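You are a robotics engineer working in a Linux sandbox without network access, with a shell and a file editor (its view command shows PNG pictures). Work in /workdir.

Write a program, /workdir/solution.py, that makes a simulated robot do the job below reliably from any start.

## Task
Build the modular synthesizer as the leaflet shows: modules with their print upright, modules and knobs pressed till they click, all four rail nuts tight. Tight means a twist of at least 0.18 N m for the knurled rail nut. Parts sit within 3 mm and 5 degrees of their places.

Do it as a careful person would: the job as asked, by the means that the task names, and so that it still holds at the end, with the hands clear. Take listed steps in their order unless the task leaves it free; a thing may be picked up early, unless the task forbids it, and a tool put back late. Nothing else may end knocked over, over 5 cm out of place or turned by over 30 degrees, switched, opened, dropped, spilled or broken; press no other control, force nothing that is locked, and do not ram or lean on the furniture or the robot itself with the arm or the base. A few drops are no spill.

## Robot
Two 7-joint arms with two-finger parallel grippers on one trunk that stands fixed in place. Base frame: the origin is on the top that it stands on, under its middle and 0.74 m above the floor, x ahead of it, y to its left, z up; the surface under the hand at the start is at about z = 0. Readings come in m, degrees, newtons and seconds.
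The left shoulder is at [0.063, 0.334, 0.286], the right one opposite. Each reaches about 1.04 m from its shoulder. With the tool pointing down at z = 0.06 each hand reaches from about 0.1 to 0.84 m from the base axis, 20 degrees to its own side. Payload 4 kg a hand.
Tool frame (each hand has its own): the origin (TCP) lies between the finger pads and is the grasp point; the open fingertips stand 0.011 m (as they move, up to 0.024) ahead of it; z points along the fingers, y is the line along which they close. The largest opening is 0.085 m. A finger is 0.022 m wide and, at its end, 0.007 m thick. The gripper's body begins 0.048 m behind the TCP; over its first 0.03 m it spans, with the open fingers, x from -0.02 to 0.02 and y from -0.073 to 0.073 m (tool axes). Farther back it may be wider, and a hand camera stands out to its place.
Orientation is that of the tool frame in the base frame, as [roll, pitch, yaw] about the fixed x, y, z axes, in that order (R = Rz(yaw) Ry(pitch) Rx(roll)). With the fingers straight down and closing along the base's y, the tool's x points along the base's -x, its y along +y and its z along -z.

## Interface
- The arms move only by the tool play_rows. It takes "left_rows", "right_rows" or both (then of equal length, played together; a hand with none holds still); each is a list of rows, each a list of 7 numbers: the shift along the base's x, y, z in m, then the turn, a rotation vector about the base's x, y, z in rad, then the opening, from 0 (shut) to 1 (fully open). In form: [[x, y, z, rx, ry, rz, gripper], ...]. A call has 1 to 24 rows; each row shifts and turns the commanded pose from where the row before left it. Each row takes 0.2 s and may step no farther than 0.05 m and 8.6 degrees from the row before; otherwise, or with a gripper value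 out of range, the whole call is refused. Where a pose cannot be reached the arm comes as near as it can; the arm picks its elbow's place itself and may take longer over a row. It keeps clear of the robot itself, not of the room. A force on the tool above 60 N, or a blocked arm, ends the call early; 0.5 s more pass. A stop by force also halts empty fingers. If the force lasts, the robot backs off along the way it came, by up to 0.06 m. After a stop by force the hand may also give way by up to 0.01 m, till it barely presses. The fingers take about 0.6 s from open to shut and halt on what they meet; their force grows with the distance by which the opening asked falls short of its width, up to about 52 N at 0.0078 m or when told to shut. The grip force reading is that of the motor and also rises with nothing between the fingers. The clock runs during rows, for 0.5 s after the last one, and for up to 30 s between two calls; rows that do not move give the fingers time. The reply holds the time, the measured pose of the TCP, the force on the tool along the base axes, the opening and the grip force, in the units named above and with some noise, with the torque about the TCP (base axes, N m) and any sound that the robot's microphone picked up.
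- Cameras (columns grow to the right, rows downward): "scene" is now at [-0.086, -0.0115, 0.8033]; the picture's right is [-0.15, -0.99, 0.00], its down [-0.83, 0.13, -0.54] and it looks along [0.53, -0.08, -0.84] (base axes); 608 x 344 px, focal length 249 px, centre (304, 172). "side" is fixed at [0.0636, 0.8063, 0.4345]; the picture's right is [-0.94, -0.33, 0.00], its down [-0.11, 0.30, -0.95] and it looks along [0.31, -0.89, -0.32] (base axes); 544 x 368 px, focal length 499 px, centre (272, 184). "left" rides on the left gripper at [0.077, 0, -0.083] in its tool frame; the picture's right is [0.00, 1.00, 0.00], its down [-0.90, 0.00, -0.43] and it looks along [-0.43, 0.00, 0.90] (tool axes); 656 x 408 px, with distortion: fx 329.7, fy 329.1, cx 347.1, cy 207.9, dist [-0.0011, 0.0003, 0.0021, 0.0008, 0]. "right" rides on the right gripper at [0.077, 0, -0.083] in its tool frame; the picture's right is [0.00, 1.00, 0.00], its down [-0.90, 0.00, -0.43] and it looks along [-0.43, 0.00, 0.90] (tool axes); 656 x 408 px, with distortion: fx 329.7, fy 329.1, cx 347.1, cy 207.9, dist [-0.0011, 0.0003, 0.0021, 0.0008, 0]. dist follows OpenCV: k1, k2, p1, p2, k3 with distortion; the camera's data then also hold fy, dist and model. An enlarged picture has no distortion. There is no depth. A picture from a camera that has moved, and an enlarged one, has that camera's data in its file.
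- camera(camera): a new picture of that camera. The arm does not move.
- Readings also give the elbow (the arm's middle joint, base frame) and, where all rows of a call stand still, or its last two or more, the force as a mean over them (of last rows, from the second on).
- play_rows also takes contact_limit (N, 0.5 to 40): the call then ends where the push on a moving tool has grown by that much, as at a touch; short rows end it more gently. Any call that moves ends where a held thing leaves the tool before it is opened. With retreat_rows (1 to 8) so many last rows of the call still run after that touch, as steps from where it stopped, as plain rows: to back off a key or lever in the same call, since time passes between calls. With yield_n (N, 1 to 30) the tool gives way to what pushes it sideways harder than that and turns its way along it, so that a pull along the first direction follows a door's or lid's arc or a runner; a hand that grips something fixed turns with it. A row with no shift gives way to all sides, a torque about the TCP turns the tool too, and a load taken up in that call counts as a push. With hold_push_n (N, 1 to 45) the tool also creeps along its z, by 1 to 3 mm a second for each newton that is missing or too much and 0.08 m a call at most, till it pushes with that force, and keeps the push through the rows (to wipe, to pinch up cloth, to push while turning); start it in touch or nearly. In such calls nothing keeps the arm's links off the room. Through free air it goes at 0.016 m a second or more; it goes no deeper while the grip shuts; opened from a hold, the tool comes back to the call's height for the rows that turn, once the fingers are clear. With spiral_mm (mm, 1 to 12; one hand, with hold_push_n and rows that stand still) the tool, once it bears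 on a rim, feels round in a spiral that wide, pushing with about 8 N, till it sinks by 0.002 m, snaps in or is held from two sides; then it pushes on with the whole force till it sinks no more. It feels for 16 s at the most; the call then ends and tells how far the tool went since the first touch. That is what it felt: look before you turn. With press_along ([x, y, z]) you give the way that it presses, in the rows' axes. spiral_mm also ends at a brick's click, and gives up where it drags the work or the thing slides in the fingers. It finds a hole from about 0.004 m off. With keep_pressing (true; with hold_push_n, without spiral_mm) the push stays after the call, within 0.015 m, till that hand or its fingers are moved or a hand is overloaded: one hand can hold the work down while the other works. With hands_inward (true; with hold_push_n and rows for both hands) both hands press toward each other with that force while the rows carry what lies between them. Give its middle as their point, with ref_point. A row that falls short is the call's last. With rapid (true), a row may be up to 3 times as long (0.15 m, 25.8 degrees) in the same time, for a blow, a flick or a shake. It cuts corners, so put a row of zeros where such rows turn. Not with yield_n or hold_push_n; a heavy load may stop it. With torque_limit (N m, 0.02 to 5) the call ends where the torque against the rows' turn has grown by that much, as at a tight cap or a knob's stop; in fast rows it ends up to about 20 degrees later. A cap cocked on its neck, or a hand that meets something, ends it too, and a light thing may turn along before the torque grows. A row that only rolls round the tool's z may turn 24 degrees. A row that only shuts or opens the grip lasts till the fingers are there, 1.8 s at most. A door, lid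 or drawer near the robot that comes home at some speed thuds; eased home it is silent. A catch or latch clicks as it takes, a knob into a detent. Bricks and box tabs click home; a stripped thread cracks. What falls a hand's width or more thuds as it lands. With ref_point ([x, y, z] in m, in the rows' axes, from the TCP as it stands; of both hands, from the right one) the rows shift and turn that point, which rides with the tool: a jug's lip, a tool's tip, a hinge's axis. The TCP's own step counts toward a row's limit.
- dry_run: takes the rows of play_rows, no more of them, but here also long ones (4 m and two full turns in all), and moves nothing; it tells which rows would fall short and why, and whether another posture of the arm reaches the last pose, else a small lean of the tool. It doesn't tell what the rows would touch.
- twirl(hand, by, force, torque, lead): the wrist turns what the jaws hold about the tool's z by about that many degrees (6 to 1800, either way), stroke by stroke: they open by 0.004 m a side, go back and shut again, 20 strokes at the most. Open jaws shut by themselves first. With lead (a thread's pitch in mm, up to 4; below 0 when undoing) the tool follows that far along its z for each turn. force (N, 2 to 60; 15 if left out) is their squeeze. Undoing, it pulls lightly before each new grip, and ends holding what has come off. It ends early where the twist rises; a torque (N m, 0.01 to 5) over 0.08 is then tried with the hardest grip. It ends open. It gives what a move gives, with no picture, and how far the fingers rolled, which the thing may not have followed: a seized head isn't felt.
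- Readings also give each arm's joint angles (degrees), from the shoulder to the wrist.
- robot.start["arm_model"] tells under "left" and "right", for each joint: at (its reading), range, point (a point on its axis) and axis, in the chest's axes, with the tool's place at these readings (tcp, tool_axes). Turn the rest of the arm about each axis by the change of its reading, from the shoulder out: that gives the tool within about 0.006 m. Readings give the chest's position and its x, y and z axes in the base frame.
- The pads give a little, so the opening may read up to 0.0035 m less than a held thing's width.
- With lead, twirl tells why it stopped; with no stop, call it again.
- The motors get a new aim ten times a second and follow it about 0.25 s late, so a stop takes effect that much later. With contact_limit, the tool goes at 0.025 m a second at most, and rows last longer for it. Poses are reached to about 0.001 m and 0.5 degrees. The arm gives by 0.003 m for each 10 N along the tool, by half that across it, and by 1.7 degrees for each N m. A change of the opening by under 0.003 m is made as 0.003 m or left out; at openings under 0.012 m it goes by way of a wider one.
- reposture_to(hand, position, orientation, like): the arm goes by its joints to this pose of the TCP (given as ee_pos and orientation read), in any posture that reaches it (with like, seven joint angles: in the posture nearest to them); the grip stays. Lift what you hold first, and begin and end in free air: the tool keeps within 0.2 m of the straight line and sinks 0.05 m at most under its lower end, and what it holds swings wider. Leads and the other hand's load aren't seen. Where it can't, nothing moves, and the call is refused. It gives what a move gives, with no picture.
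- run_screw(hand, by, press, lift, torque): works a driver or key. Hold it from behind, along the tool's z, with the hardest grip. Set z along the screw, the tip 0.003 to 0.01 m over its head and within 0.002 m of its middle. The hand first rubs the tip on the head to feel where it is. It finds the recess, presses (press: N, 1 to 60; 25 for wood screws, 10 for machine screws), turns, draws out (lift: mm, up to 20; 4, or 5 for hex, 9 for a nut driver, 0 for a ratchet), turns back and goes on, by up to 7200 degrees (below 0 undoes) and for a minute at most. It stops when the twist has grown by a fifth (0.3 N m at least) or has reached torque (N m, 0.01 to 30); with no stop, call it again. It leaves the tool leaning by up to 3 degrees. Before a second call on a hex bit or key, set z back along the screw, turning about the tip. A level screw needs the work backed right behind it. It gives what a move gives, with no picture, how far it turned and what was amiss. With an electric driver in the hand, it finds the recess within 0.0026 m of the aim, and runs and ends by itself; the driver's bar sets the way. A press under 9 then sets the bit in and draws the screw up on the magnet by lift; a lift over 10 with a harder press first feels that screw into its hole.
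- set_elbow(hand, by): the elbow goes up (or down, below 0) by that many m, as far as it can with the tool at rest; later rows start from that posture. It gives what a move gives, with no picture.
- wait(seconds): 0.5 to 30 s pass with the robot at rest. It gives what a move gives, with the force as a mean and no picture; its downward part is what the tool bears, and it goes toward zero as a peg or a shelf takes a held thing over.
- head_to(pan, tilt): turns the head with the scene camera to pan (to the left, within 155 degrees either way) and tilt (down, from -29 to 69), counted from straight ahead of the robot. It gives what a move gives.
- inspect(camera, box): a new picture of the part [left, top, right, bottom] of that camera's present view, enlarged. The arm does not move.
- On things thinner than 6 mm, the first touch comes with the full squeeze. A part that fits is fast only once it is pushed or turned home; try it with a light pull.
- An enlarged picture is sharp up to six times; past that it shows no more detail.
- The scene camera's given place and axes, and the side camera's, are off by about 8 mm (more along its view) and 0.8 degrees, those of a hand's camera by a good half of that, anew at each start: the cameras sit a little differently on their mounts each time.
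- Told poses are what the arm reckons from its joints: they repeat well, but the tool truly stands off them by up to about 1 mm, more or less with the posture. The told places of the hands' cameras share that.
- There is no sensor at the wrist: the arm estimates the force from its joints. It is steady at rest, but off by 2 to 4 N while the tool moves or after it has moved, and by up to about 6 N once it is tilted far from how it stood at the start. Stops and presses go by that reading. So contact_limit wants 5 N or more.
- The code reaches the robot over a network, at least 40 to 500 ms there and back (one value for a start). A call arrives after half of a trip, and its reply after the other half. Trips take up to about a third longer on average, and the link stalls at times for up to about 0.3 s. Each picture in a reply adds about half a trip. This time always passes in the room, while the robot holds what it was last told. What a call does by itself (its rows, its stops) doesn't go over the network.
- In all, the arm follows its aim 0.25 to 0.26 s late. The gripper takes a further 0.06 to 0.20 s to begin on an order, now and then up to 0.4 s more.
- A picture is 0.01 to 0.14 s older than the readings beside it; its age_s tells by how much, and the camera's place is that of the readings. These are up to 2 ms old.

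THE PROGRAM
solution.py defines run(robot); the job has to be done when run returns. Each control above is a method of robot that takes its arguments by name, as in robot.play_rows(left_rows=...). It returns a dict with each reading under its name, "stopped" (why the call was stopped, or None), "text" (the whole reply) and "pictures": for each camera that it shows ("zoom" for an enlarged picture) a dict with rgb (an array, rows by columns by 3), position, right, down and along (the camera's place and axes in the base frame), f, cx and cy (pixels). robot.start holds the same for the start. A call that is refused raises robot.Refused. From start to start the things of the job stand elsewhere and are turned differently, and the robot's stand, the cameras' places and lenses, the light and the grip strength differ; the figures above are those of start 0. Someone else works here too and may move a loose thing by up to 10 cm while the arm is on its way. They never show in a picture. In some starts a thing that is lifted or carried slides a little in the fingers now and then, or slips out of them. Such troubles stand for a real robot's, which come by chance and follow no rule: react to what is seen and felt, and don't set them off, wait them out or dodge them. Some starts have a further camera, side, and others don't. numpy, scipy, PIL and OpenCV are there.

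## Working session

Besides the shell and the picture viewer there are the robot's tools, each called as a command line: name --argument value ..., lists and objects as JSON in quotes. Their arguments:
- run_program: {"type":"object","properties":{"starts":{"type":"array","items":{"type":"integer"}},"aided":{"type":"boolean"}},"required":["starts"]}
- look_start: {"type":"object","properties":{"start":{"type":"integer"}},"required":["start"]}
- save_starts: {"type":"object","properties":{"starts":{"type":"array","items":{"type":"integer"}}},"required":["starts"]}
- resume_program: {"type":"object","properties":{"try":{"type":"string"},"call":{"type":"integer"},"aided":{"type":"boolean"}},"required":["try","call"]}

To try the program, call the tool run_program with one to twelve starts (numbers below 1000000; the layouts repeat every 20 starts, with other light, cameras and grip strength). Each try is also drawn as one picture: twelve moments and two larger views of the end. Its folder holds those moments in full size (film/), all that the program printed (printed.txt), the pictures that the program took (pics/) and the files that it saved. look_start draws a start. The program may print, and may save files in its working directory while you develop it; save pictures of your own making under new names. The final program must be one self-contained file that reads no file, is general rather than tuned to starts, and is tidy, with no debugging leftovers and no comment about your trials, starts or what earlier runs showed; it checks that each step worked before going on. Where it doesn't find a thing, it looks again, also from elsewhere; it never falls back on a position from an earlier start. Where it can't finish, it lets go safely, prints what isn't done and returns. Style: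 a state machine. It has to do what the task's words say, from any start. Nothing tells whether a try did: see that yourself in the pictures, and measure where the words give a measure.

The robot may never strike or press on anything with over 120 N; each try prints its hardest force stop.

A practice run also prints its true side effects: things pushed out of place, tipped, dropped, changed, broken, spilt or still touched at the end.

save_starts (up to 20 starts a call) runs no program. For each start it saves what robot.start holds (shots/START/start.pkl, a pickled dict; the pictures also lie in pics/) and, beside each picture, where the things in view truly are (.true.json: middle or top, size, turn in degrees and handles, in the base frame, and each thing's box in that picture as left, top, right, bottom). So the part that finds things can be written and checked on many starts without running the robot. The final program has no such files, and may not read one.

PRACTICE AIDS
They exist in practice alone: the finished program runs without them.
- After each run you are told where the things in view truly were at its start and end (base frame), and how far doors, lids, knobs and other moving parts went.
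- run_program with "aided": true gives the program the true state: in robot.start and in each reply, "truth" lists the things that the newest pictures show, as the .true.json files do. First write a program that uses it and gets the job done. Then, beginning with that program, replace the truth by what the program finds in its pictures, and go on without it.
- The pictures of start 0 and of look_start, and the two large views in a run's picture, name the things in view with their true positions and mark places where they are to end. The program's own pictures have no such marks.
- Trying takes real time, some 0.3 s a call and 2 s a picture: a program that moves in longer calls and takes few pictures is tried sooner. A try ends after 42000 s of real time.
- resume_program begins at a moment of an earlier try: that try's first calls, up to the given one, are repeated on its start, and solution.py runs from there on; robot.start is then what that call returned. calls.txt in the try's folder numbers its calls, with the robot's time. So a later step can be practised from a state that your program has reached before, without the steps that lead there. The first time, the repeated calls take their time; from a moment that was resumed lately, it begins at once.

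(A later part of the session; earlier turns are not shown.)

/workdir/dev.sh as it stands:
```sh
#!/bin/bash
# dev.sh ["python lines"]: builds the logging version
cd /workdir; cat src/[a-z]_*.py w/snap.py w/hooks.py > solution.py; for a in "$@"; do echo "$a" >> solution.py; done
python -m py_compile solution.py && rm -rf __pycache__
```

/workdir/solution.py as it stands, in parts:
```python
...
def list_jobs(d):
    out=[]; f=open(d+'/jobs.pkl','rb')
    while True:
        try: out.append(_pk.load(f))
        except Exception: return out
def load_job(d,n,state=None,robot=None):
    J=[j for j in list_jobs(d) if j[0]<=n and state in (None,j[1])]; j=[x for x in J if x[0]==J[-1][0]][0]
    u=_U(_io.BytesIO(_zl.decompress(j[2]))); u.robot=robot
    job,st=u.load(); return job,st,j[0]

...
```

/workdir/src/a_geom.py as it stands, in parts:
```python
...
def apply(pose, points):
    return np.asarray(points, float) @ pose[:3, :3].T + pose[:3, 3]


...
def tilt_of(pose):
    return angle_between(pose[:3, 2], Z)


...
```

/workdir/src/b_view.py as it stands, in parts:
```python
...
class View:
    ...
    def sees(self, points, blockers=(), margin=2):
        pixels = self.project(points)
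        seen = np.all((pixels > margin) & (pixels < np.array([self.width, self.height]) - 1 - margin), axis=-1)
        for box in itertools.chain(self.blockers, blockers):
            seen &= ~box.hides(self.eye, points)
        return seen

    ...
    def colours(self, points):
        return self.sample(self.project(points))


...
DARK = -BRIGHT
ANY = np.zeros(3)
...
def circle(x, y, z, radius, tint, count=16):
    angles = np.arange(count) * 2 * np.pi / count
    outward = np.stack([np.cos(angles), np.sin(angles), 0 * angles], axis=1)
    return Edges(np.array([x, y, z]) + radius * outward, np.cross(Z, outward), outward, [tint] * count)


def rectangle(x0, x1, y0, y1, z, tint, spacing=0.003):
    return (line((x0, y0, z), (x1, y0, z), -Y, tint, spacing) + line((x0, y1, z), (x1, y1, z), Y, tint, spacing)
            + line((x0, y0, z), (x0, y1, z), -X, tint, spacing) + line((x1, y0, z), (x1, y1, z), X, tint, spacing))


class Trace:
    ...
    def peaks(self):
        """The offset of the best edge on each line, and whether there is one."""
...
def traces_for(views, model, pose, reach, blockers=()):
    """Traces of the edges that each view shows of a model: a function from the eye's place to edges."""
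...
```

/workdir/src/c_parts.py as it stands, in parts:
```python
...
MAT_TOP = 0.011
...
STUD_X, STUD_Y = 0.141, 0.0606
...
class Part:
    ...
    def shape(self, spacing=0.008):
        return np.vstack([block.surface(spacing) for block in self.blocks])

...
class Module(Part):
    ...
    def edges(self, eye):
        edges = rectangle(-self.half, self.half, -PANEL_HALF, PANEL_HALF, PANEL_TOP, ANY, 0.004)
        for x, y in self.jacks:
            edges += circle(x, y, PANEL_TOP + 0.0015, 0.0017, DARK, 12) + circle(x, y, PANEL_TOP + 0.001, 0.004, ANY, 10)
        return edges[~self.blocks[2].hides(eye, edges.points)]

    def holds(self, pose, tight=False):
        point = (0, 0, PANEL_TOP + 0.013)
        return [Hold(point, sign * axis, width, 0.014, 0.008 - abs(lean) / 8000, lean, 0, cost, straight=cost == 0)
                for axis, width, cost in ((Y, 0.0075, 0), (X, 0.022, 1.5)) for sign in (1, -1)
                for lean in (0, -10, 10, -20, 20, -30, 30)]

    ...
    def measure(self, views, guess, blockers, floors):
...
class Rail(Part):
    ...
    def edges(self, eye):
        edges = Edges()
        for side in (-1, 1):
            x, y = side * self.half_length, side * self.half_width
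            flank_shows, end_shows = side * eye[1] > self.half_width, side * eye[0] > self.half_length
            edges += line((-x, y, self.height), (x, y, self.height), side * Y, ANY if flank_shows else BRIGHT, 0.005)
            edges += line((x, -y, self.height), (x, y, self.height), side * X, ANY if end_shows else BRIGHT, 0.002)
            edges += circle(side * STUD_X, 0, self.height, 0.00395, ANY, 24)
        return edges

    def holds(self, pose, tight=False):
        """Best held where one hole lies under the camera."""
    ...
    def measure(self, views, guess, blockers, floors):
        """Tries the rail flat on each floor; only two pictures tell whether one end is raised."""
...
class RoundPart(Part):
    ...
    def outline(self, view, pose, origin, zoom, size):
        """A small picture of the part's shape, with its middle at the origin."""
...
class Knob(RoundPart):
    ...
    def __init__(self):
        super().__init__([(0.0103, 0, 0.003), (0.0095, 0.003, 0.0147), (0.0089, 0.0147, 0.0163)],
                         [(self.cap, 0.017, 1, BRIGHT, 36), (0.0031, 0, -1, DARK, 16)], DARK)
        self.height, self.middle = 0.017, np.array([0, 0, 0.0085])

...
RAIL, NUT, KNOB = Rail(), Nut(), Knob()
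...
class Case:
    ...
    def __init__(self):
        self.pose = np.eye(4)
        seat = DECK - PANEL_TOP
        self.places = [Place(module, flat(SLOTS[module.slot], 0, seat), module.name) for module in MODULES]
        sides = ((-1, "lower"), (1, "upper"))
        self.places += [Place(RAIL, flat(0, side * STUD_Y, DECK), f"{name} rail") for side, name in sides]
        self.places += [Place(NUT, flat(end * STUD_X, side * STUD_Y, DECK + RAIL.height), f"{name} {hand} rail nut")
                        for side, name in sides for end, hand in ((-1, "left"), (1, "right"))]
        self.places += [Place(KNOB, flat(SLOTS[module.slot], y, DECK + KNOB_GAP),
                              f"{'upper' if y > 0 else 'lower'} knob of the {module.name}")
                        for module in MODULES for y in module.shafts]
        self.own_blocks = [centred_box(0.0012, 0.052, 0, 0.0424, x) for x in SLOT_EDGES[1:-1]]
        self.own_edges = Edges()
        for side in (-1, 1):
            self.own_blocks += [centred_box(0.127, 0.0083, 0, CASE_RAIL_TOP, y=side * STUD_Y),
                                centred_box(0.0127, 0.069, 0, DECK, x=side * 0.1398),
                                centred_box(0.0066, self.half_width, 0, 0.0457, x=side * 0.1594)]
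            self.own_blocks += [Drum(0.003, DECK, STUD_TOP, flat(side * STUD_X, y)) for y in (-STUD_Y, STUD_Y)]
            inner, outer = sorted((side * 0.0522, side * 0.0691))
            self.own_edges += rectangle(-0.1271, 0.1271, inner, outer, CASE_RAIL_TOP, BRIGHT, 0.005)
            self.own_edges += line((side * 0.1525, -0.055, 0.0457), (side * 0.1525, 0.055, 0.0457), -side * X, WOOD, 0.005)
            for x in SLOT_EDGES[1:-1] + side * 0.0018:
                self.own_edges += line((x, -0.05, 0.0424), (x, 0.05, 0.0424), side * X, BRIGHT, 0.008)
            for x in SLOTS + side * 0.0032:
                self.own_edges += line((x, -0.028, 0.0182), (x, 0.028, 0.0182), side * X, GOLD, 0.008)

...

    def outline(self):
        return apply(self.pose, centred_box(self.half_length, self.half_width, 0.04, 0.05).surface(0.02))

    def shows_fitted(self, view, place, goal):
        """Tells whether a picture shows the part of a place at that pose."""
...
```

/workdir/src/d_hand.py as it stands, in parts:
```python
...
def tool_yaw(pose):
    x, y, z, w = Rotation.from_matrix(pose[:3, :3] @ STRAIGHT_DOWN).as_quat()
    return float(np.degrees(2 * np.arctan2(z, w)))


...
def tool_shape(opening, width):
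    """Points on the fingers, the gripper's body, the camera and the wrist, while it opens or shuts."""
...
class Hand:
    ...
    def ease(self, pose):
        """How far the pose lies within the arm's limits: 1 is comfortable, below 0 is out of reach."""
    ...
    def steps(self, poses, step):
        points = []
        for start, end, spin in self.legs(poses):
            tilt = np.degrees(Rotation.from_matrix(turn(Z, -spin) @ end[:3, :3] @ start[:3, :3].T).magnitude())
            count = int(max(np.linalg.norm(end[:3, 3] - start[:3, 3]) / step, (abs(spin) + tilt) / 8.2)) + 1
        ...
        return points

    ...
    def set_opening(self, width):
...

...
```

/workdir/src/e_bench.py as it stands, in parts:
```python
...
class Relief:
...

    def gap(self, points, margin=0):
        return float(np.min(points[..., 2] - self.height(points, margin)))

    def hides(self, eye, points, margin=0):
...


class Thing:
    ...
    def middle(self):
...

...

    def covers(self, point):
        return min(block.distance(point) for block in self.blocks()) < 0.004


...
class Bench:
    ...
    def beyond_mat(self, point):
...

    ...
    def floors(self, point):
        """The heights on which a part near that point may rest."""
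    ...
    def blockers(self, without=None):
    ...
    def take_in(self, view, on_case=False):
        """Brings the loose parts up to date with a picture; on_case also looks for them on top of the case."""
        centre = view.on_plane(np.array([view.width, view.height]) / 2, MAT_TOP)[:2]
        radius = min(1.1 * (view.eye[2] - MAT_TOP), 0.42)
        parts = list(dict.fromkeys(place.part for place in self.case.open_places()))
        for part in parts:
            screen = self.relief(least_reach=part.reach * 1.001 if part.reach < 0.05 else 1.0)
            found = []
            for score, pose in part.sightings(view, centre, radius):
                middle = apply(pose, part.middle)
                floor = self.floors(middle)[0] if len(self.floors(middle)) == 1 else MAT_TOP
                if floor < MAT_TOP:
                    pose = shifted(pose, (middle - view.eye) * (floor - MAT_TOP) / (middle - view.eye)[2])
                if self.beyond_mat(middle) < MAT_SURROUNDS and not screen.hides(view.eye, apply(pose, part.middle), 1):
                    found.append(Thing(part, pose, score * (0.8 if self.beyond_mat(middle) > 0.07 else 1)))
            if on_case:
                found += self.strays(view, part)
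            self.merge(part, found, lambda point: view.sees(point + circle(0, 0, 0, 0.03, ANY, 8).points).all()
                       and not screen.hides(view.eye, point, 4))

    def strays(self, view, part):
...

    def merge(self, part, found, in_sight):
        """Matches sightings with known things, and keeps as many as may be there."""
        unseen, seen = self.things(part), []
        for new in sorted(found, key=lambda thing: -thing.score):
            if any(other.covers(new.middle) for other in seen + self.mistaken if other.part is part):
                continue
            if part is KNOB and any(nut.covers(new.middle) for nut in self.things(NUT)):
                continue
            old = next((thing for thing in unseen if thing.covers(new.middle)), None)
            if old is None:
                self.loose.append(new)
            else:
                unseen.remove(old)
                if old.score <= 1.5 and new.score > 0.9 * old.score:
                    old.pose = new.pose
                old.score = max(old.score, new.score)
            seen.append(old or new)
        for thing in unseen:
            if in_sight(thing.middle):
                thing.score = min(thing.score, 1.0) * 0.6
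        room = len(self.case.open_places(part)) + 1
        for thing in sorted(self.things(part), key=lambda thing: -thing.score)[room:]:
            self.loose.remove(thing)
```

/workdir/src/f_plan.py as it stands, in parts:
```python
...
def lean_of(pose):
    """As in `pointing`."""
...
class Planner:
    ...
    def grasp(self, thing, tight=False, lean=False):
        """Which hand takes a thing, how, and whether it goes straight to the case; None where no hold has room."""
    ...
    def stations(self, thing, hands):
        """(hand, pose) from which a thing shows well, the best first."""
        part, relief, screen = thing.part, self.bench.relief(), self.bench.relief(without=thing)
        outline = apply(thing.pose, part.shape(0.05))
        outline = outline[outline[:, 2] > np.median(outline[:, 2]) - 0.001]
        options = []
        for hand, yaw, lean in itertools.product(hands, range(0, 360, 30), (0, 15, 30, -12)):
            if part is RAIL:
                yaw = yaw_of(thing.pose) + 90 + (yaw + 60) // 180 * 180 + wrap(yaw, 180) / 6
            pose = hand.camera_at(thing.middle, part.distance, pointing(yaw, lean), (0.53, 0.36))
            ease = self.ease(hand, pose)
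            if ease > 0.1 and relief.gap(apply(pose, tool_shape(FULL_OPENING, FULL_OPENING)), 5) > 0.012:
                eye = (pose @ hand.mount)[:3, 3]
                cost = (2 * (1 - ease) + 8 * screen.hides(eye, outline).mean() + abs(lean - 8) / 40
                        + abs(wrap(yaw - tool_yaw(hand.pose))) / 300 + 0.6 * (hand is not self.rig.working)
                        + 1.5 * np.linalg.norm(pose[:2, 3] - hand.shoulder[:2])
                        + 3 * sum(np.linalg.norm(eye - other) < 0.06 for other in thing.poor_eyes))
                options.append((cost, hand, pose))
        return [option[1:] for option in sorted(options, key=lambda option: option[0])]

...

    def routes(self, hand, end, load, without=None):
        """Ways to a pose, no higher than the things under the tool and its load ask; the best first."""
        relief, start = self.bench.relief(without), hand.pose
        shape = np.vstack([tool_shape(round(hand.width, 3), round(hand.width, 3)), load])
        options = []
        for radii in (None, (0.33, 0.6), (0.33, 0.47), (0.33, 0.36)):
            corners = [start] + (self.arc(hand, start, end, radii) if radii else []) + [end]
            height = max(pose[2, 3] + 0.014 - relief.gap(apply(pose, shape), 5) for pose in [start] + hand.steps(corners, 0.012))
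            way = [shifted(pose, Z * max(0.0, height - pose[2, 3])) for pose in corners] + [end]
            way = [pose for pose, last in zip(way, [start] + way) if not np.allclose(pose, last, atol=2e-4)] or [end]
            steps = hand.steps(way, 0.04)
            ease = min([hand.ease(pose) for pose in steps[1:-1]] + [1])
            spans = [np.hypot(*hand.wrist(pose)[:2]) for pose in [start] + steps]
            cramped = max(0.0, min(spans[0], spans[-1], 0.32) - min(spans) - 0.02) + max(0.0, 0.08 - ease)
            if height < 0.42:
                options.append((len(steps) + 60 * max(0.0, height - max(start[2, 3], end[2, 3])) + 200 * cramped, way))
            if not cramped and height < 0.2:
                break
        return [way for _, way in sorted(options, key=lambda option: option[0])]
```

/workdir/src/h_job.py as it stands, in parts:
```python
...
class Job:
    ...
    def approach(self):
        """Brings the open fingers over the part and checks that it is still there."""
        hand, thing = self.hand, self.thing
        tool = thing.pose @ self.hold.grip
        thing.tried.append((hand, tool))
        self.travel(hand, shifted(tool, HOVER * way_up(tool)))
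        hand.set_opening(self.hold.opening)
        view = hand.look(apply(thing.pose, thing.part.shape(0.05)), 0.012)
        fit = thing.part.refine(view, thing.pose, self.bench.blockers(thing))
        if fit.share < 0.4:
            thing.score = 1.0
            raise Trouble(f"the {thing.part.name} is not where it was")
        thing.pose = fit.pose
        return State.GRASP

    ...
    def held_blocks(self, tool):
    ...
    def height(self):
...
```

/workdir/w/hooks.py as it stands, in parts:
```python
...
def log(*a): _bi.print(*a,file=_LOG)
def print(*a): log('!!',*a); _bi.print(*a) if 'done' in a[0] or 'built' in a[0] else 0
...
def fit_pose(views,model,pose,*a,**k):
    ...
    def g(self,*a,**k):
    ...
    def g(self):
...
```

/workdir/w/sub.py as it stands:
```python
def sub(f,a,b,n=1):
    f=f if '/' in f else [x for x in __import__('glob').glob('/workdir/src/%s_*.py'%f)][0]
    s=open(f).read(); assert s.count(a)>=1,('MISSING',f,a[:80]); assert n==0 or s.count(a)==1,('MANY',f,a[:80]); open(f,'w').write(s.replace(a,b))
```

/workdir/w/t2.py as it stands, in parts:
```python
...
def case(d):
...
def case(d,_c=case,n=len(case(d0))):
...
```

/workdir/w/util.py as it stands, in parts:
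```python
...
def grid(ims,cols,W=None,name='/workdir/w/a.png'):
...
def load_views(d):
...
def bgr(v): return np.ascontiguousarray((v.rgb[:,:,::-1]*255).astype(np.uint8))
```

```bash
cd /workdir/w && cat > e.py <<'E'
from sub import sub
sub('b',"""        self.strength = np.maximum(strength, 0) / (colours.mean(axis=2) + 0.2)""",
"""        light = ndimage.uniform_filter1d(colours.mean(axis=2), 35, axis=1, mode="nearest")
        self.strength = np.maximum(strength, 0) / (light + 0.2)""")
E
python e.py; cd ..; cat > w/t.py <<'E'
exec(open('w/util.py').read())
acc=collections.defaultdict(list)
def add(name,v,model,pose,bl,key):
    f=fit_pose([v],model,pose,(0.003,0.003,0.0001,.05,.05,1),bl,(0.002,0.001,0.0006))
    for t in traces_for([v],model,f.pose,0.0008,bl):
        off,fo=t.peaks(); g=collections.defaultdict(list)
        for p,o,ou,ti,ff in zip(t.edges.points,off,t.edges.outward,t.edges.tint,fo):
            if ff: g[key(p,ou,ti)].append(o/t.scale*1000)
        for k,x in g.items(): acc[name,k].append(np.median(x))
def rk(p,o,t): return (round(1000*np.hypot(*p[:2]),1),round(1000*p[2],1) if abs(o[2])>.1 or np.hypot(*p[:2])<.0075 else 'side')
def railk(p,o,t): return ('long' if abs(abs(p[1])-.0076)<1e-6 else 'end' if abs(abs(p[0])-.151)<1e-6 else 'hole', bool(t.any()))
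def casek(p,o,t):
    z=round(p[2]*1000,1)
    return (z,'x' if abs(o[0])>.999 else 'y' if abs(o[1])>.999 else 'c', int(np.sign(o[1]*p[1])) if abs(o[1])>.999 else 0) if z<46.6 else (z,)
for d in ('runs/016_start28','runs/016_start0','runs/016_start22','runs/016_start33'):
  V=load_views(d); J=list_jobs(d); k=collections.Counter()
  for l in open(d+'/log.txt'):
    m=re.match(r'\s+measure v\[(\d+)\] (.*?) \[.*tilt (\S+) share (\S+)',l)
    if m:
        name=m.group(2); k[name]+=1
        if k[name]>5 or 'module' in name: continue
        n=int(m.group(1)); jj=[j for j in J if j[0]<n and j[1]=='FIND'][-1]
        job,st,_=load_job(d,jj[0],'FIND'); t=job.thing
        f=t.part.measure([V[n]],t.pose,job.bench.blockers(t),job.bench.floors(t.middle))
        if f.share>.6 and tilt_of(f.pose)<1: add(name,V[n],t.part.edges,f.pose,(),railk if t.part is RAIL else rk)
    m=re.match(r'\s+refine case v(\d+)',l)
    if m:
        k['case']+=1
        if k['case']%4!=1: continue
        n=int(m.group(1)); jj=[j for j in J if j[0]<n][-1]; job,st,_=load_job(d,jj[0],jj[1])
        add('case',V[n],job.case.edges,job.case.pose,job.held_blocks(V[n].tool),casek)
for k,x in sorted(acc.items(),key=str):
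    if len(x)>2: print(k,len(x),'%.2f +- %.2f'%(np.median(x),np.std(x)))
E
time python w/t.py
```

```text
('case', (np.float64(18.2), 'x', 0)) 12 -0.24 +- 0.15
('case', (np.float64(42.4), 'x', 0)) 9 -0.19 +- 0.22
('case', (np.float64(44.5), 'x', 0)) 23 -0.60 +- 0.48
('case', (np.float64(44.5), 'y', -1)) 7 -0.19 +- 0.16
('case', (np.float64(44.5), 'y', 1)) 22 -0.03 +- 0.11
('case', (np.float64(45.7), 'x', 0)) 31 -0.11 +- 0.21
('case', (np.float64(46.5), 'x', 0)) 31 0.05 +- 0.12
('case', (np.float64(46.5), 'y', 1)) 8 -0.19 +- 0.34
('case', (np.float64(47.5),)) 27 -0.11 +- 0.23
('case', (np.float64(48.0),)) 27 -0.29 +- 0.08
('clamp rail', ('end', True)) 19 -0.10 +- 0.09
('clamp rail', ('hole', False)) 19 -0.48 +- 0.15
('clamp rail', ('long', True)) 19 0.06 +- 0.08
('knob', (np.float64(10.3), 'side')) 8 0.15 +- 0.03
('knob', (np.float64(10.3), np.float64(0.0))) 8 0.05 +- 0.18
('knob', (np.float64(10.3), np.float64(3.0))) 10 0.16 +- 0.04
('knob', (np.float64(6.9), np.float64(17.0))) 10 -0.06 +- 0.01
('knob', (np.float64(8.9), np.float64(16.3))) 8 0.17 +- 0.04
('knob', (np.float64(9.5), 'side')) 7 0.40 +- 0.08
('knob', (np.float64(9.5), np.float64(14.7))) 10 0.07 +- 0.14
('rail nut', (np.float64(12.6), np.float64(15.0))) 8 0.01 +- 0.12
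('rail nut', (np.float64(12.7), np.float64(15.0))) 8 0.09 +- 0.11
('rail nut', (np.float64(3.2), np.float64(15.0))) 8 0.06 +- 0.03
real	1m5.196s
user	1m5.747s
sys	0m1.801s
```

```bash
cd /workdir; sed -n 148,170p runs/016_start0/log.txt | cut -c1-230; ls runs/016_start0 | grep -v '^v0' | head -20; grep -il -e moved -e someone runs/016_start*/*.txt
```

```text
RELEASE [247 t400 real 657] offsets [0.4 -0.5 0.6 0.4 -0.1 0.8]
   [248 t401.9] r play_4 {'hold_push_n': 3} p[350.3 -253.6 85.8] o[-179.8, 0.1, -89.7] F[-2.4, 0.1, 2.3] w0.008  
CHECK [249 t404 real 668] 
    refine case v251 [350.3 -149.5 10.3] yaw -89.98 tilt 0.14 moved [0.2 -0.2 0.2] yaw -0.07 share 0.72 doubt 0.14 
    shows_fitted v252 output module True [0.1 0.3 0.6][0.06 0.31 0.06] share 0.65 
CHOOSE [252 t405 real 672] r elbow 0.69 j[ 24  13  12 127  -4  39 -99]
FIND [252 t405 real 672] clamp rail [473.1 -150.5 22.0]
    take_in v256 cl0.9(475,-150) cl0.9(523,-146) kn1.0(398,-455) kn0.9(334,-353) ou0.7(268,202) ra0.7(207,391) kn0.9(389,-505) kn0.9(375,-598) kn0.8(331,-592) kn0.8(219,-541) kn0.9(202,-412) ra1.0(583,-508) ra1.0(460,-560) ra1.0(5
    measure v[257] clamp rail [475.0 -143.3 12.3] yaw 89.58 tilt 5.58 share 0.68 
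PLAN [257 t412 real 684] 
    grasp right cost 0.9 direct True lean 6 yaw 90 
APPROACH [257 t412 real 684] 
    refine v261 moved [3.3 -5.9 0.0] yaw -0.27 share 0.58 
GRASP [261 t419 real 696] 
   [264 t425.2] r play_8 {'contact_limit': 10} p[477.7 -220.2 46.0] o[179.7, -5.5, -90.6] F[-0.2, 0.3, 0.5] w0.0264  
   [265 t426.5] r play_3 {} p[477.9 -220.0 46.5] o[179.7, -5.5, -90.7] F[-0.5, -0.4, 1.4] w0.0 stopped in row 3 (right hand): the held thing left the tool 
!! grasp: the fingers did not close on the clamp rail
RECOVER [266 t428 real 715] 
    take_in v271 cl2.0(478,-148) cl0.9(523,-150) kn1.0(398,-455) kn0.9(334,-353) ou0.7(268,202) ra0.7(207,391) kn0.9(389,-505) kn0.9(375,-598) kn0.8(331,-592) kn0.8(219,-541) kn0.9(202,-412) ra1.0(583,-508) ra1.0(460,-560) ra1.0(5
CHOOSE [271 t434 real 724] r elbow 0.66 j[  36   27   17   92    1   64 -111]
FIND [271 t434 real 724] clamp rail [478.3 -148.1 23.2]
    take_in v274 cl2.0(478,-148) cl0.9(523,-149) kn1.0(398,-455) kn0.9(334,-354) ou0.7(268,202) ra0.7(207,391) kn0.9(389,-505) kn0.9(375,-598) kn0.8(331,-592) kn0.8(219,-541) kn0.9(202,-412) ra1.0(583,-508) ra1.0(460,-560) ra1.0(5
    measure v[275] clamp rail [477.2 -138.5 21.2] yaw 88.53 tilt 1.83 share 0.44 
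calls.txt
film
film.png
jobs.pkl
log.txt
pics
printed.txt
solution.py
v1004.png
v1005.png
v1012.png
v1013.png
v1018.png
v1022.png
v1023.png
v1027.png
v1028.png
v1033.png
v1041.png
v1042.png
runs/016_start0/log.txt
runs/016_start22/log.txt
runs/016_start28/log.txt
runs/016_start33/log.txt
```

```bash
cd /workdir/w && cat > e.py <<'E'
from sub import sub
sub('c',"circle(side * STUD_X, 0, self.height, 0.00395, ANY, 24)","circle(side * STUD_X, 0, self.height, 0.00355, ANY, 24)")
sub('c',"PANEL_TOP + 0.0015, 0.0017, DARK","PANEL_TOP + 0.0015, 0.00145, DARK")
sub('c',"rectangle(-0.1271, 0.1271, inner","rectangle(-0.1268, 0.1268, inner")
sub('c',"side * 0.0522, side * 0.0691","side * 0.0524, side * 0.0691")
sub('c',"SLOT_EDGES[1:-1] + side * 0.0018","SLOT_EDGES[1:-1] + side * 0.0016")
sub('c',"SLOTS + side * 0.0032","SLOTS + side * 0.003")
sub('c',"[(0.0103, 0, 0.003), (0.0095, 0.003, 0.0147), (0.0089, 0.0147, 0.0163)]","[(0.01045, 0, 0.003), (0.0097, 0.003, 0.0147), (0.00905, 0.0147, 0.0163)]")
sub('e',"""                if old.score <= 1.5 and new.score > 0.9 * old.score:
                    old.pose = new.pose
                old.score = max(old.score, new.score)
""","""                has_moved = np.linalg.norm((new.middle - old.middle)[:2]) > 0.02 and view.sees(new.outline()).all()
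                if has_moved or (old.score <= 1.5 and new.score > 0.9 * old.score):
                    old.pose = new.pose
                old.score = new.score if has_moved else max(old.score, new.score)
""")
sub('e',"""            self.merge(part, found, lambda point: view.sees(point + circle(0, 0, 0, 0.03, ANY, 8).points).all()
                       and not screen.hides(view.eye, point, 4))
""","""            self.merge(part, found, view, screen)
""")
sub('e',"def merge(self, part, found, in_sight):","def merge(self, part, found, view, screen):")
sub('e',"""            if in_sight(thing.middle):
""","""            if view.sees(thing.middle + circle(0, 0, 0, 0.03, ANY, 8).points).all() and not screen.hides(view.eye, thing.middle, 4):
""")
sub('e',"""    def covers(self, point):""","""    def outline(self):
        return apply(self.pose, self.part.shape(0.05))

    def covers(self, point):""")
sub('h',"apply(thing.pose, part.shape(0.05))","thing.outline()")
sub('h',"apply(thing.pose, thing.part.shape(0.05))","thing.outline()")
sub('f',"outline = apply(thing.pose, part.shape(0.05))","outline = thing.outline()")
sub('h',"        if fit.share < 0.4:\n            thing.score = 1.0","        if fit.share < 0.4 or (self.hold.straight and fit.doubt > 0.0012):\n            thing.score = 1.0")
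sub('f',"""        options = []
        for radii in (None,""","""        options, far = [], np.linalg.norm(end[:2, 3] - start[:2, 3]) > 0.03
        tallest = MAT_TOP + max([0.0] + [thing.part.shape(0.05)[:, 2].max() for thing in self.bench.loose if far])
        for radii in (None,""")
sub('f',"""            height = max(pose[2, 3] + 0.014 - relief.gap(apply(pose, shape), 5) for pose in [start] + hand.steps(corners, 0.012))
""","""            height = max(pose[2, 3] + 0.014 - relief.gap(apply(pose, shape), 5, tallest)
                         for pose in [start] + hand.steps(corners, 0.012))
""")
sub('f',"""def routes(self, hand, end, load, without=None):
        \"\"\"Ways to a pose, no higher than the things under the tool and its load ask; the best first.\"\"\"
        relief, start = self.bench.relief(without), hand.pose""","""def routes(self, hand, end, load):
        \"\"\"Ways to a pose, the best first: low, but clear of any loose part that may have been moved into them.\"\"\"
        relief, start = self.bench.relief(), hand.pose""")
sub('e',"""    def gap(self, points, margin=0):
        return float(np.min(points[..., 2] - self.height(points, margin)))""","""    def gap(self, points, margin=0, floor=0.0):
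        return float(np.min(points[..., 2] - np.maximum(self.height(points, margin), floor)))""")
E
python e.py; cd ..; cat > w/t.py <<'E'
exec(open('w/util.py').read())
import time
job,st,n=load_job('runs/016_start0',1309,'PLAN'); t=job.thing
print(n,t.part.name,t.middle,tilt_of(t.pose),job.bench.beyond_mat(t.middle))
for a in ((False,False),(True,False),(True,True)):
    t0=time.time(); p=job.planner.grasp(t,*a)
    print(a,p and (p.hand.name,p.cost,p.direct,lean_of(t.pose@p.hold.grip),tool_yaw(t.pose@p.hold.grip),p.hold.cost),time.time()-t0)
E
python w/t.py; python w/t_round.py | tail -4
```

```text
1309 knob [ 0.2205 -0.3748  0.0085] 0.0 0.008716608746085597
(False, False) None 0.39455723762512207
runs/016_start28 1320 knob err 1.0 ang 2 share 0.73 tilt 90/89
1 45 3.2090265538957383Traceback (most recent call last):
  File "/workdir/w/t.py", line 6, in <module>
    t0=time.time(); p=job.planner.grasp(t,*a)
                      ~~~~~~~~~~~~~~~~~^^^^^^
  File "/workdir/src/f_plan.py", line 149, in grasp
    for hold in part.holds(thing.pose, tight):
                ~~~~~~~~~~^^^^^^^^^^^^^^^^^^^
  File "/workdir/src/c_parts.py", line 268, in holds
    depths = (self.pinch_depth, 0.005, 0.0035) + (0.0015, -0.0007) * (tight and stands)
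                                                 ~~~~~~~~~~~~~~~~~~^~~~~~~~~~~~~~~~~~~~
TypeError: can't multiply sequence by non-int of type 'numpy.bool'
```

```bash
cd /workdir/w && cat > e.py <<'E'
from sub import sub
sub('c',"(self.pinch_depth, 0.005, 0.0035) + (0.0015, -0.0007) * (tight and stands)","(self.pinch_depth, 0.005, 0.0035) + ((0.0015, -0.0007) if tight and stands else ())")
E
python e.py; cd ..; python w/t.py; cat w/t_plan.py
```

```text
1309 knob [ 0.2205 -0.3748  0.0085] 0.0 0.008716608746085597
(False, False) None 0.3809351921081543
(True, False) None 1.8653771877288818
(True, True) None 1.698578119277954
_n=__name__; __name__='x'
exec(open('/workdir/w/t_bench.py').read())
import os
class FR:
    class Refused(Exception): pass
def fake_rig(s):
    r=FR(); r.start=pickle.load(open('/workdir/shots/%d/start.pkl'%(s%20),'rb')); rig=Rig(r)
    for h in rig.hands: put(h,h.rest)
    return rig
def put(h,p):
    h.rig.readings[h.name+'_ee_pos']=list(p[:3,3]); h.rig.readings[h.name+'_orientation']=list(Rotation.from_matrix(p[:3,:3]).as_euler('xyz',degrees=True))
    j=list(h.rig.readings[h.name+'_joint angles']); j[6]=-h.side*h.wrist_turn(p); h.rig.readings[h.name+'_joint angles']=j
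def bench_for(s):
    f='/workdir/w/bench%d.pkl'%s
    if not os.path.exists(f):
        b,V,_,_=mk_bench(s); T=truth(s); C=closeups('runs/012_start%d'%s); out=[]
        for t in b.loose:
            if t.score<.56 and t.part is KNOB or t.part is NUT and t.score<.82: continue
            vs=[v for _,v,x in C if np.linalg.norm(np.subtract(x['centre'][:2],t.middle[:2]))<.015]
            if not vs and t.part in MODULES:
                x=[x for x in T if x['name']==t.part.name][0]; t.pose=flat(*t.pose[:3,3],x['yaw'])
            if vs:
                fit=t.part.measure(vs,t.pose,(),b.floors(t.middle)); t.pose=fit.pose
                if t.part in MODULES:
                    x=[x for x in T if x['name']==t.part.name][0]; 0 and print('  mod',t.part.name,'share %.2f'%fit.share,np.round((t.pose[:2,3]-x['centre'][:2])*1000,1),'z',round(t.pose[2,3]*1000,1),x['foot_top_z'],round(wrap(yaw_of(t.pose)-x['yaw']),1),round(tilt_of(t.pose),1),x['tilt'])
            elif t.part in (NUT,KNOB): t.pose[2,3]=MAT_TOP if MAT_TOP in b.floors(t.middle) and np.all(np.abs(apply(inverse(b.mat),t.middle)[:2])<MAT_HALF) else 0
            out.append((t.part.name,t.pose,t.score))
        pickle.dump((b.case.pose,b.mat,b.ground,out),open(f,'wb'))
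    c,m,g,out=pickle.load(open(f,'rb'))
    b=Bench([np.array([.063,.334,.286]),np.array([.063,-.334,.286])]); b.case.pose=c; b.mat=m; b.ground=g
    P={p.name:p for p in MODULES+[RAIL,NUT,KNOB]}
    b.loose=[Thing(P[n],p,sc) for n,p,sc in out]
    return b
def pstr(p): return '(%.2f,%.2f,%.3f)y%d t%d'%(*p[:3,3],yaw_of(p),tilt_of(p))
if _n=='__main__':
  for s in map(int,sys.argv[1:]):
    b=bench_for(s); rig=fake_rig(s); pl=Planner(rig,b); print('==',s); rng=np.random.default_rng(s); fine=[]; worst=0
    while b.case.open_places():
        part=b.case.open_places()[0].part; things=b.things(part)
        if not things: print('none of',part.name); b.case.open_places()[0].filled=True; continue
        th=things[0]; desc=''; p0=pstr(th.pose); odd=False
        for k in range(5):
            if part is KNOB and tilt_of(th.pose)<30 and len(th.symmetry)>1: th.pose=th.pose@flat(0,0,0,rng.uniform(0,360)); th.symmetry=(0,)
            t0=time.time(); st=pl.stations(th,rig.hands); plan=pl.grasp(th); worst=max(worst,time.time()-t0)
            if not st: desc+=' NOSTATION'; odd=True
            if plan is None: desc+=' NOPLAN'; odd=True; break
            h=plan.hand; tool=th.pose@plan.hold.grip; rig.working=h; put(h,shifted(tool,.05*Z)); rel=b.relief(th)
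            desc+=' %s%.1f'%(h.name[0],plan.cost)
            if plan.direct:
                c,place,goal=pl.delivery(h,part,th.symmetry,plan.hold.grip,plan.hold,rel); place.filled=True; put(h,shifted(goal@plan.hold.grip,.05*Z)); break
            odd=True
            c,dst=pl.staging(h,th,plan.hold.grip,plan.hold,rel,pl.fitting_holds(th,rel),th.middle)
            th.pose=dst@inverse(plan.hold.grip); desc+='[lean %d>%d %s]'%(lean_of(tool),lean_of(dst),pstr(th.pose)); put(h,shifted(dst,.05*Z))
            if tilt_of(th.pose)<35: th.pose=frame(upright(th.pose)[:3,:3],[*th.middle[:2],MAT_TOP])
        else: desc+=' LOOP'
        if 'NOPLAN' in desc or 'LOOP' in desc: b.case.open_places()[0].filled=True
        b.loose.remove(th)
        if 'NO' in desc or 'LOOP' in desc or desc.count('[')>1: print('  ',part.name[:8],p0,desc)
        else: fine.append(part.name[:2]+re.sub(r' \(.*\]',']',desc).replace('lean ',''))
    print('  ',', '.join(fine),'| worst %.1fs'%worst)
```

```bash
cd /workdir; cat > w/t.py <<'E'
exec(open('w/util.py').read())
job,st,n=load_job('runs/016_start0',1309,'PLAN'); t=job.thing; pl=job.planner
rel=job.bench.relief(t,lean=True)
print([(x.part.name,np.round(x.middle,3),x.score) for x in job.bench.loose], job.case.pose[:3,3])
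C=collections.Counter(); best=[]
for hold in KNOB.holds(t.pose,True):
    tool=t.pose@hold.grip
    for hand in job.rig.hands:
        if not -40<=lean_of(tool)<=62: C['lean']+=1; continue
        if hand.ease(tool)<=.1: C[hand.name,'ease']+=1; continue
        if pl.ease(hand,tool)<=.1: C[hand.name,'ease2']+=1; continue
        g=rel.gap(apply(tool,tool_shape(hold.opening,hold.width)))
        best.append((round(g*1000,1),hand.name,round(lean_of(tool)),round(tool_yaw(tool)),round(hold.cost,1),round(pl.ease(hand,tool),2)))
print(C); 
for b in sorted(best,reverse=True)[:12]: print(b)
print(collections.Counter((b[1],b[2],b[3]) for b in best))
V=load_views('runs/016_start0'); ns=[k for k in V if 1290<k<1312]; print(ns)
grid([bgr(V[k]) for k in ns[-2:]],2)
E
python w/t.py
```

```text
[('output module', array([0.268, 0.203, 0.039]), 0.746435284614563), ('rail nut', array([0.208, 0.394, 0.009]), 0.4585341930389404), ('knob', array([ 0.377, -0.596,  0.016]), 0.8762177646160125), ('knob', array([ 0.331, -0.593,  0.016]), 0.8700580418109893), ('knob', array([ 0.22 , -0.542,  0.016]), 0.8307502508163452), ('knob', array([ 0.221, -0.375,  0.009]), 2.0), ('knob', array([ 0.393, -0.013,  0.064]), 0.6238330149650574), ('knob', array([ 0.209, -0.412,  0.016]), 0.8480755805969238)] [ 0.3502 -0.1499  0.0106]
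Counter({('right', 'ease'): 5004, ('left', 'ease'): 4192, ('left', 'ease2'): 2108})
(-0.2, 'right', -24, 179, 6.4, 1.0)
(-0.6, 'right', -24, 189, 6.7, 1.0)
(-0.9, 'right', 24, 49, 6.7, np.float64(0.12))
(-0.9, 'right', 24, 39, 6.7, np.float64(0.44))
(-0.9, 'right', 24, 29, 6.7, 0.65)
(-0.9, 'right', 24, 19, 6.7, 0.36)
(-0.9, 'right', 24, -51, 6.7, 0.41)
(-0.9, 'right', 24, -61, 6.7, np.float64(0.66))
(-0.9, 'right', 24, -71, 6.7, np.float64(0.39))
(-0.9, 'right', -24, 199, 6.7, np.float64(0.91))
(-0.9, 'right', -24, 169, 6.7, 1.0)
(-0.9, 'right', -24, 159, 6.7, 1.0)
Counter({('right', -36, 249): 25, ('right', 36, 259): 25, ('right', 36, 269): 25, ('right', 36, -81): 25, ('right', 24, -71): 25, ('right', 36, -71): 25, ('right', 24, -61): 25, ('right', 36, -61): 25, ('right', 24, -51): 25, ('right', 36, -51): 25, ('right', 24, 19): 25, ('right', 36, 19): 25, ('right', 24, 29): 25, ('right', 36, 29): 25, ('right', 24, 39): 25, ('right', 36, 39): 25, ('right', 36, 49): 25, ('right', 36, 59): 25, ('right', 36, 69): 25, ('right', -36, 79): 25, ('right', -36, 89): 25, ('right', -36, 99): 25, ('right', -36, 109): 25, ('right', -24, 109): 25, ('right', -36, 119): 25, ('right', -24, 119): 25, ('right', -36, 129): 25, ('right', -24, 129): 25, ('right', -36, 139): 25, ('right', -24, 139): 25, ('right', -36, 149): 25, ('right', -24, 149): 25, ('right', -36, 159): 25, ('right', -24, 159): 25, ('right', -36, 169): 25, ('right', -24, 169): 25, ('right', -36, 179): 25, ('right', -24, 179): 25, ('right', -36, 189): 25, ('right', -24, 189): 25, ('right', -36, 199): 25, ('right', -24, 199): 25, ('right', -36, 209): 25, ('right', -24, 209): 25, ('right', -36, 219): 25, ('right', -24, 219): 25, ('right', -36, 229): 25, ('right', -36, 239): 25, ('right', 24, -41): 24, ('right', 24, 49): 21, ('right',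 -24, 229): 21, ('right', 24, -81): 15, ('right', -24, 99): 15})
[1291, 1292, 1302, 1303, 1308, 1309]
```

View /workdir/w/a.png

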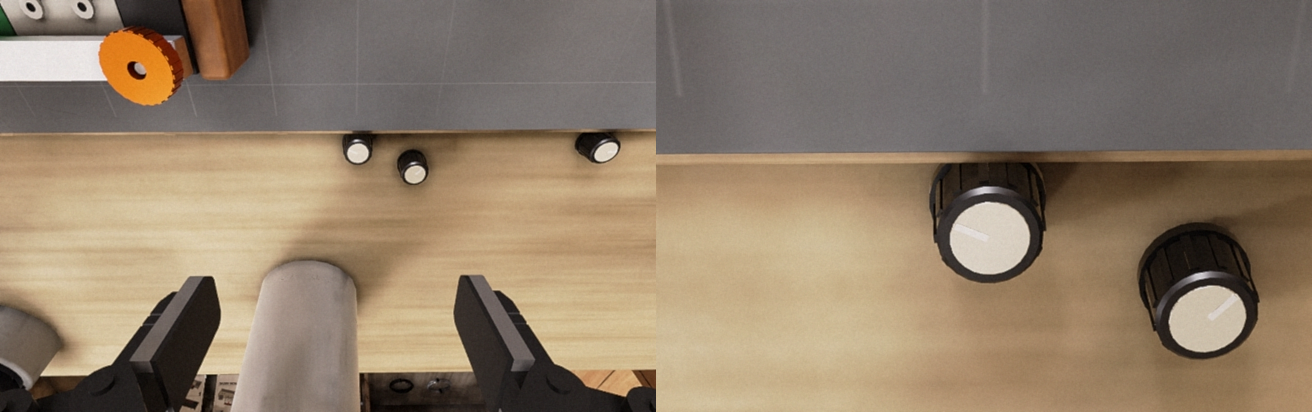

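```bash
cd /workdir; cat > w/t.py <<'E'
exec(open('w/util.py').read())
import time
job,st,n=load_job('runs/016_start0',1309,'PLAN'); t=job.thing; pl=job.planner
job.bench.loose=[x for x in job.bench.loose if abs(x.middle[1]+.412)>.01]
for a in ((False,False),(True,False),(True,True)):
    t0=time.time(); p=job.planner.grasp(t,*a)
    print(a,p and (p.hand.name,p.cost,p.direct,lean_of(t.pose@p.hold.grip),tool_yaw(t.pose@p.hold.grip),p.hold.cost),time.time()-t0)
rel=job.bench.relief(t,lean=True); best=[]
for hold in KNOB.holds(t.pose,True):
    tool=t.pose@hold.grip
    for hand in job.rig.hands:
        if not -40<=lean_of(tool)<=62 or pl.ease(hand,tool)<=.1: continue
        P=apply(tool,tool_shape(hold.opening,hold.width)); g=P[:,2]-rel.height(P); k=np.argmin(g)
        best.append((round(g[k]*1000,1),hand.name,round(lean_of(tool)),round(tool_yaw(tool)),round(hold.cost,1),float(round(pl.ease(hand,tool),2)),list(np.int32((P[k]-t.pose[:3,3])*1000))))
for b in sorted(best,reverse=True)[:8]: print(b)
E
python w/t.py; grep -c . runs/016_start0/log.txt; grep -n '!!' runs/016_start0/log.txt | cut -c1-100 | awk -F: '{print $2 $3}' | sort | uniq -c
```

```text
(False, False) None 0.3747141361236572
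(True, False) ('right', np.float64(14.420699079696405), False, -24.000000000113253, 178.63679231957914, 2.2199999999999998) 2.8438327312469482
(True, True) ('right', np.float64(14.370699079696404), False, -24.000000000113253, 178.63679231957914, 2.2199999999999998) 3.007716178894043
(np.float64(7.2), 'right', -24, 179, 6.7, 1.0, [np.int32(8), np.int32(13), np.int32(18)])
(np.float64(5.5), 'right', -24, 179, 5.2, 1.0, [np.int32(117), np.int32(63), np.int32(61)])
(np.float64(3.7), 'right', -24, 179, 3.7, 1.0, [np.int32(117), np.int32(63), np.int32(59)])
(np.float64(3.2), 'right', -24, 189, 6.7, 1.0, [np.int32(9), np.int32(-19), np.int32(14)])
(np.float64(2.8), 'right', -24, 189, 3.7, 1.0, [np.int32(104), np.int32(82), np.int32(59)])
(np.float64(2.3), 'right', -24, 179, 2.2, 1.0, [np.int32(116), np.int32(63), np.int32(58)])
(np.float64(2.2), 'right', -24, 179, 3.4, 1.0, [np.int32(8), np.int32(-21), np.int32(13)])
(np.float64(1.9), 'right', -24, 179, 6.4, 1.0, [np.int32(8), np.int32(-21), np.int32(12)])
1365
      1 !! Not done upper knob of the oscillator module
      4 !! approach the clamp rail is not where it was
      1 !! check the lower rail does not show in its place
      1 !! check the upper rail does not show in its place
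     21 !! grasp the fingers did not close on the clamp rail
      4 !! plan there is no room to take the clamp rail
     27 !! plan there is no room to take the knob
      1 !! seat the clamp rail did not go into its place
      1 !! stage the right hand was stopped
```

```bash
cd /workdir/w && cat > e.py <<'E'
from sub import sub
sub('h',"""        if self.grip is not None:
            self.grip = None
            hand.set_opening(self.hold.opening)
        self.last_seen = hand.pose[:3, 3] * [1, 1, 0]
        if hand.pose[2, 3] < 0.2:
""","""        lost, self.grip = self.grip is not None, None
        if lost:
            hand.set_opening(self.hold.opening)
        self.last_seen = hand.pose[:3, 3] * [1, 1, 0]
        if lost or hand.pose[2, 3] < 0.2:
""")
sub('h',"60, 5, 1500","50, 5, 900")
E
python e.py; cd ..; cp -r src bak/src4; ./dev.sh "STOP=lambda job,st: _time.time()-_T0>12000 or job.troubles>22"
```

```text
(no output)
```

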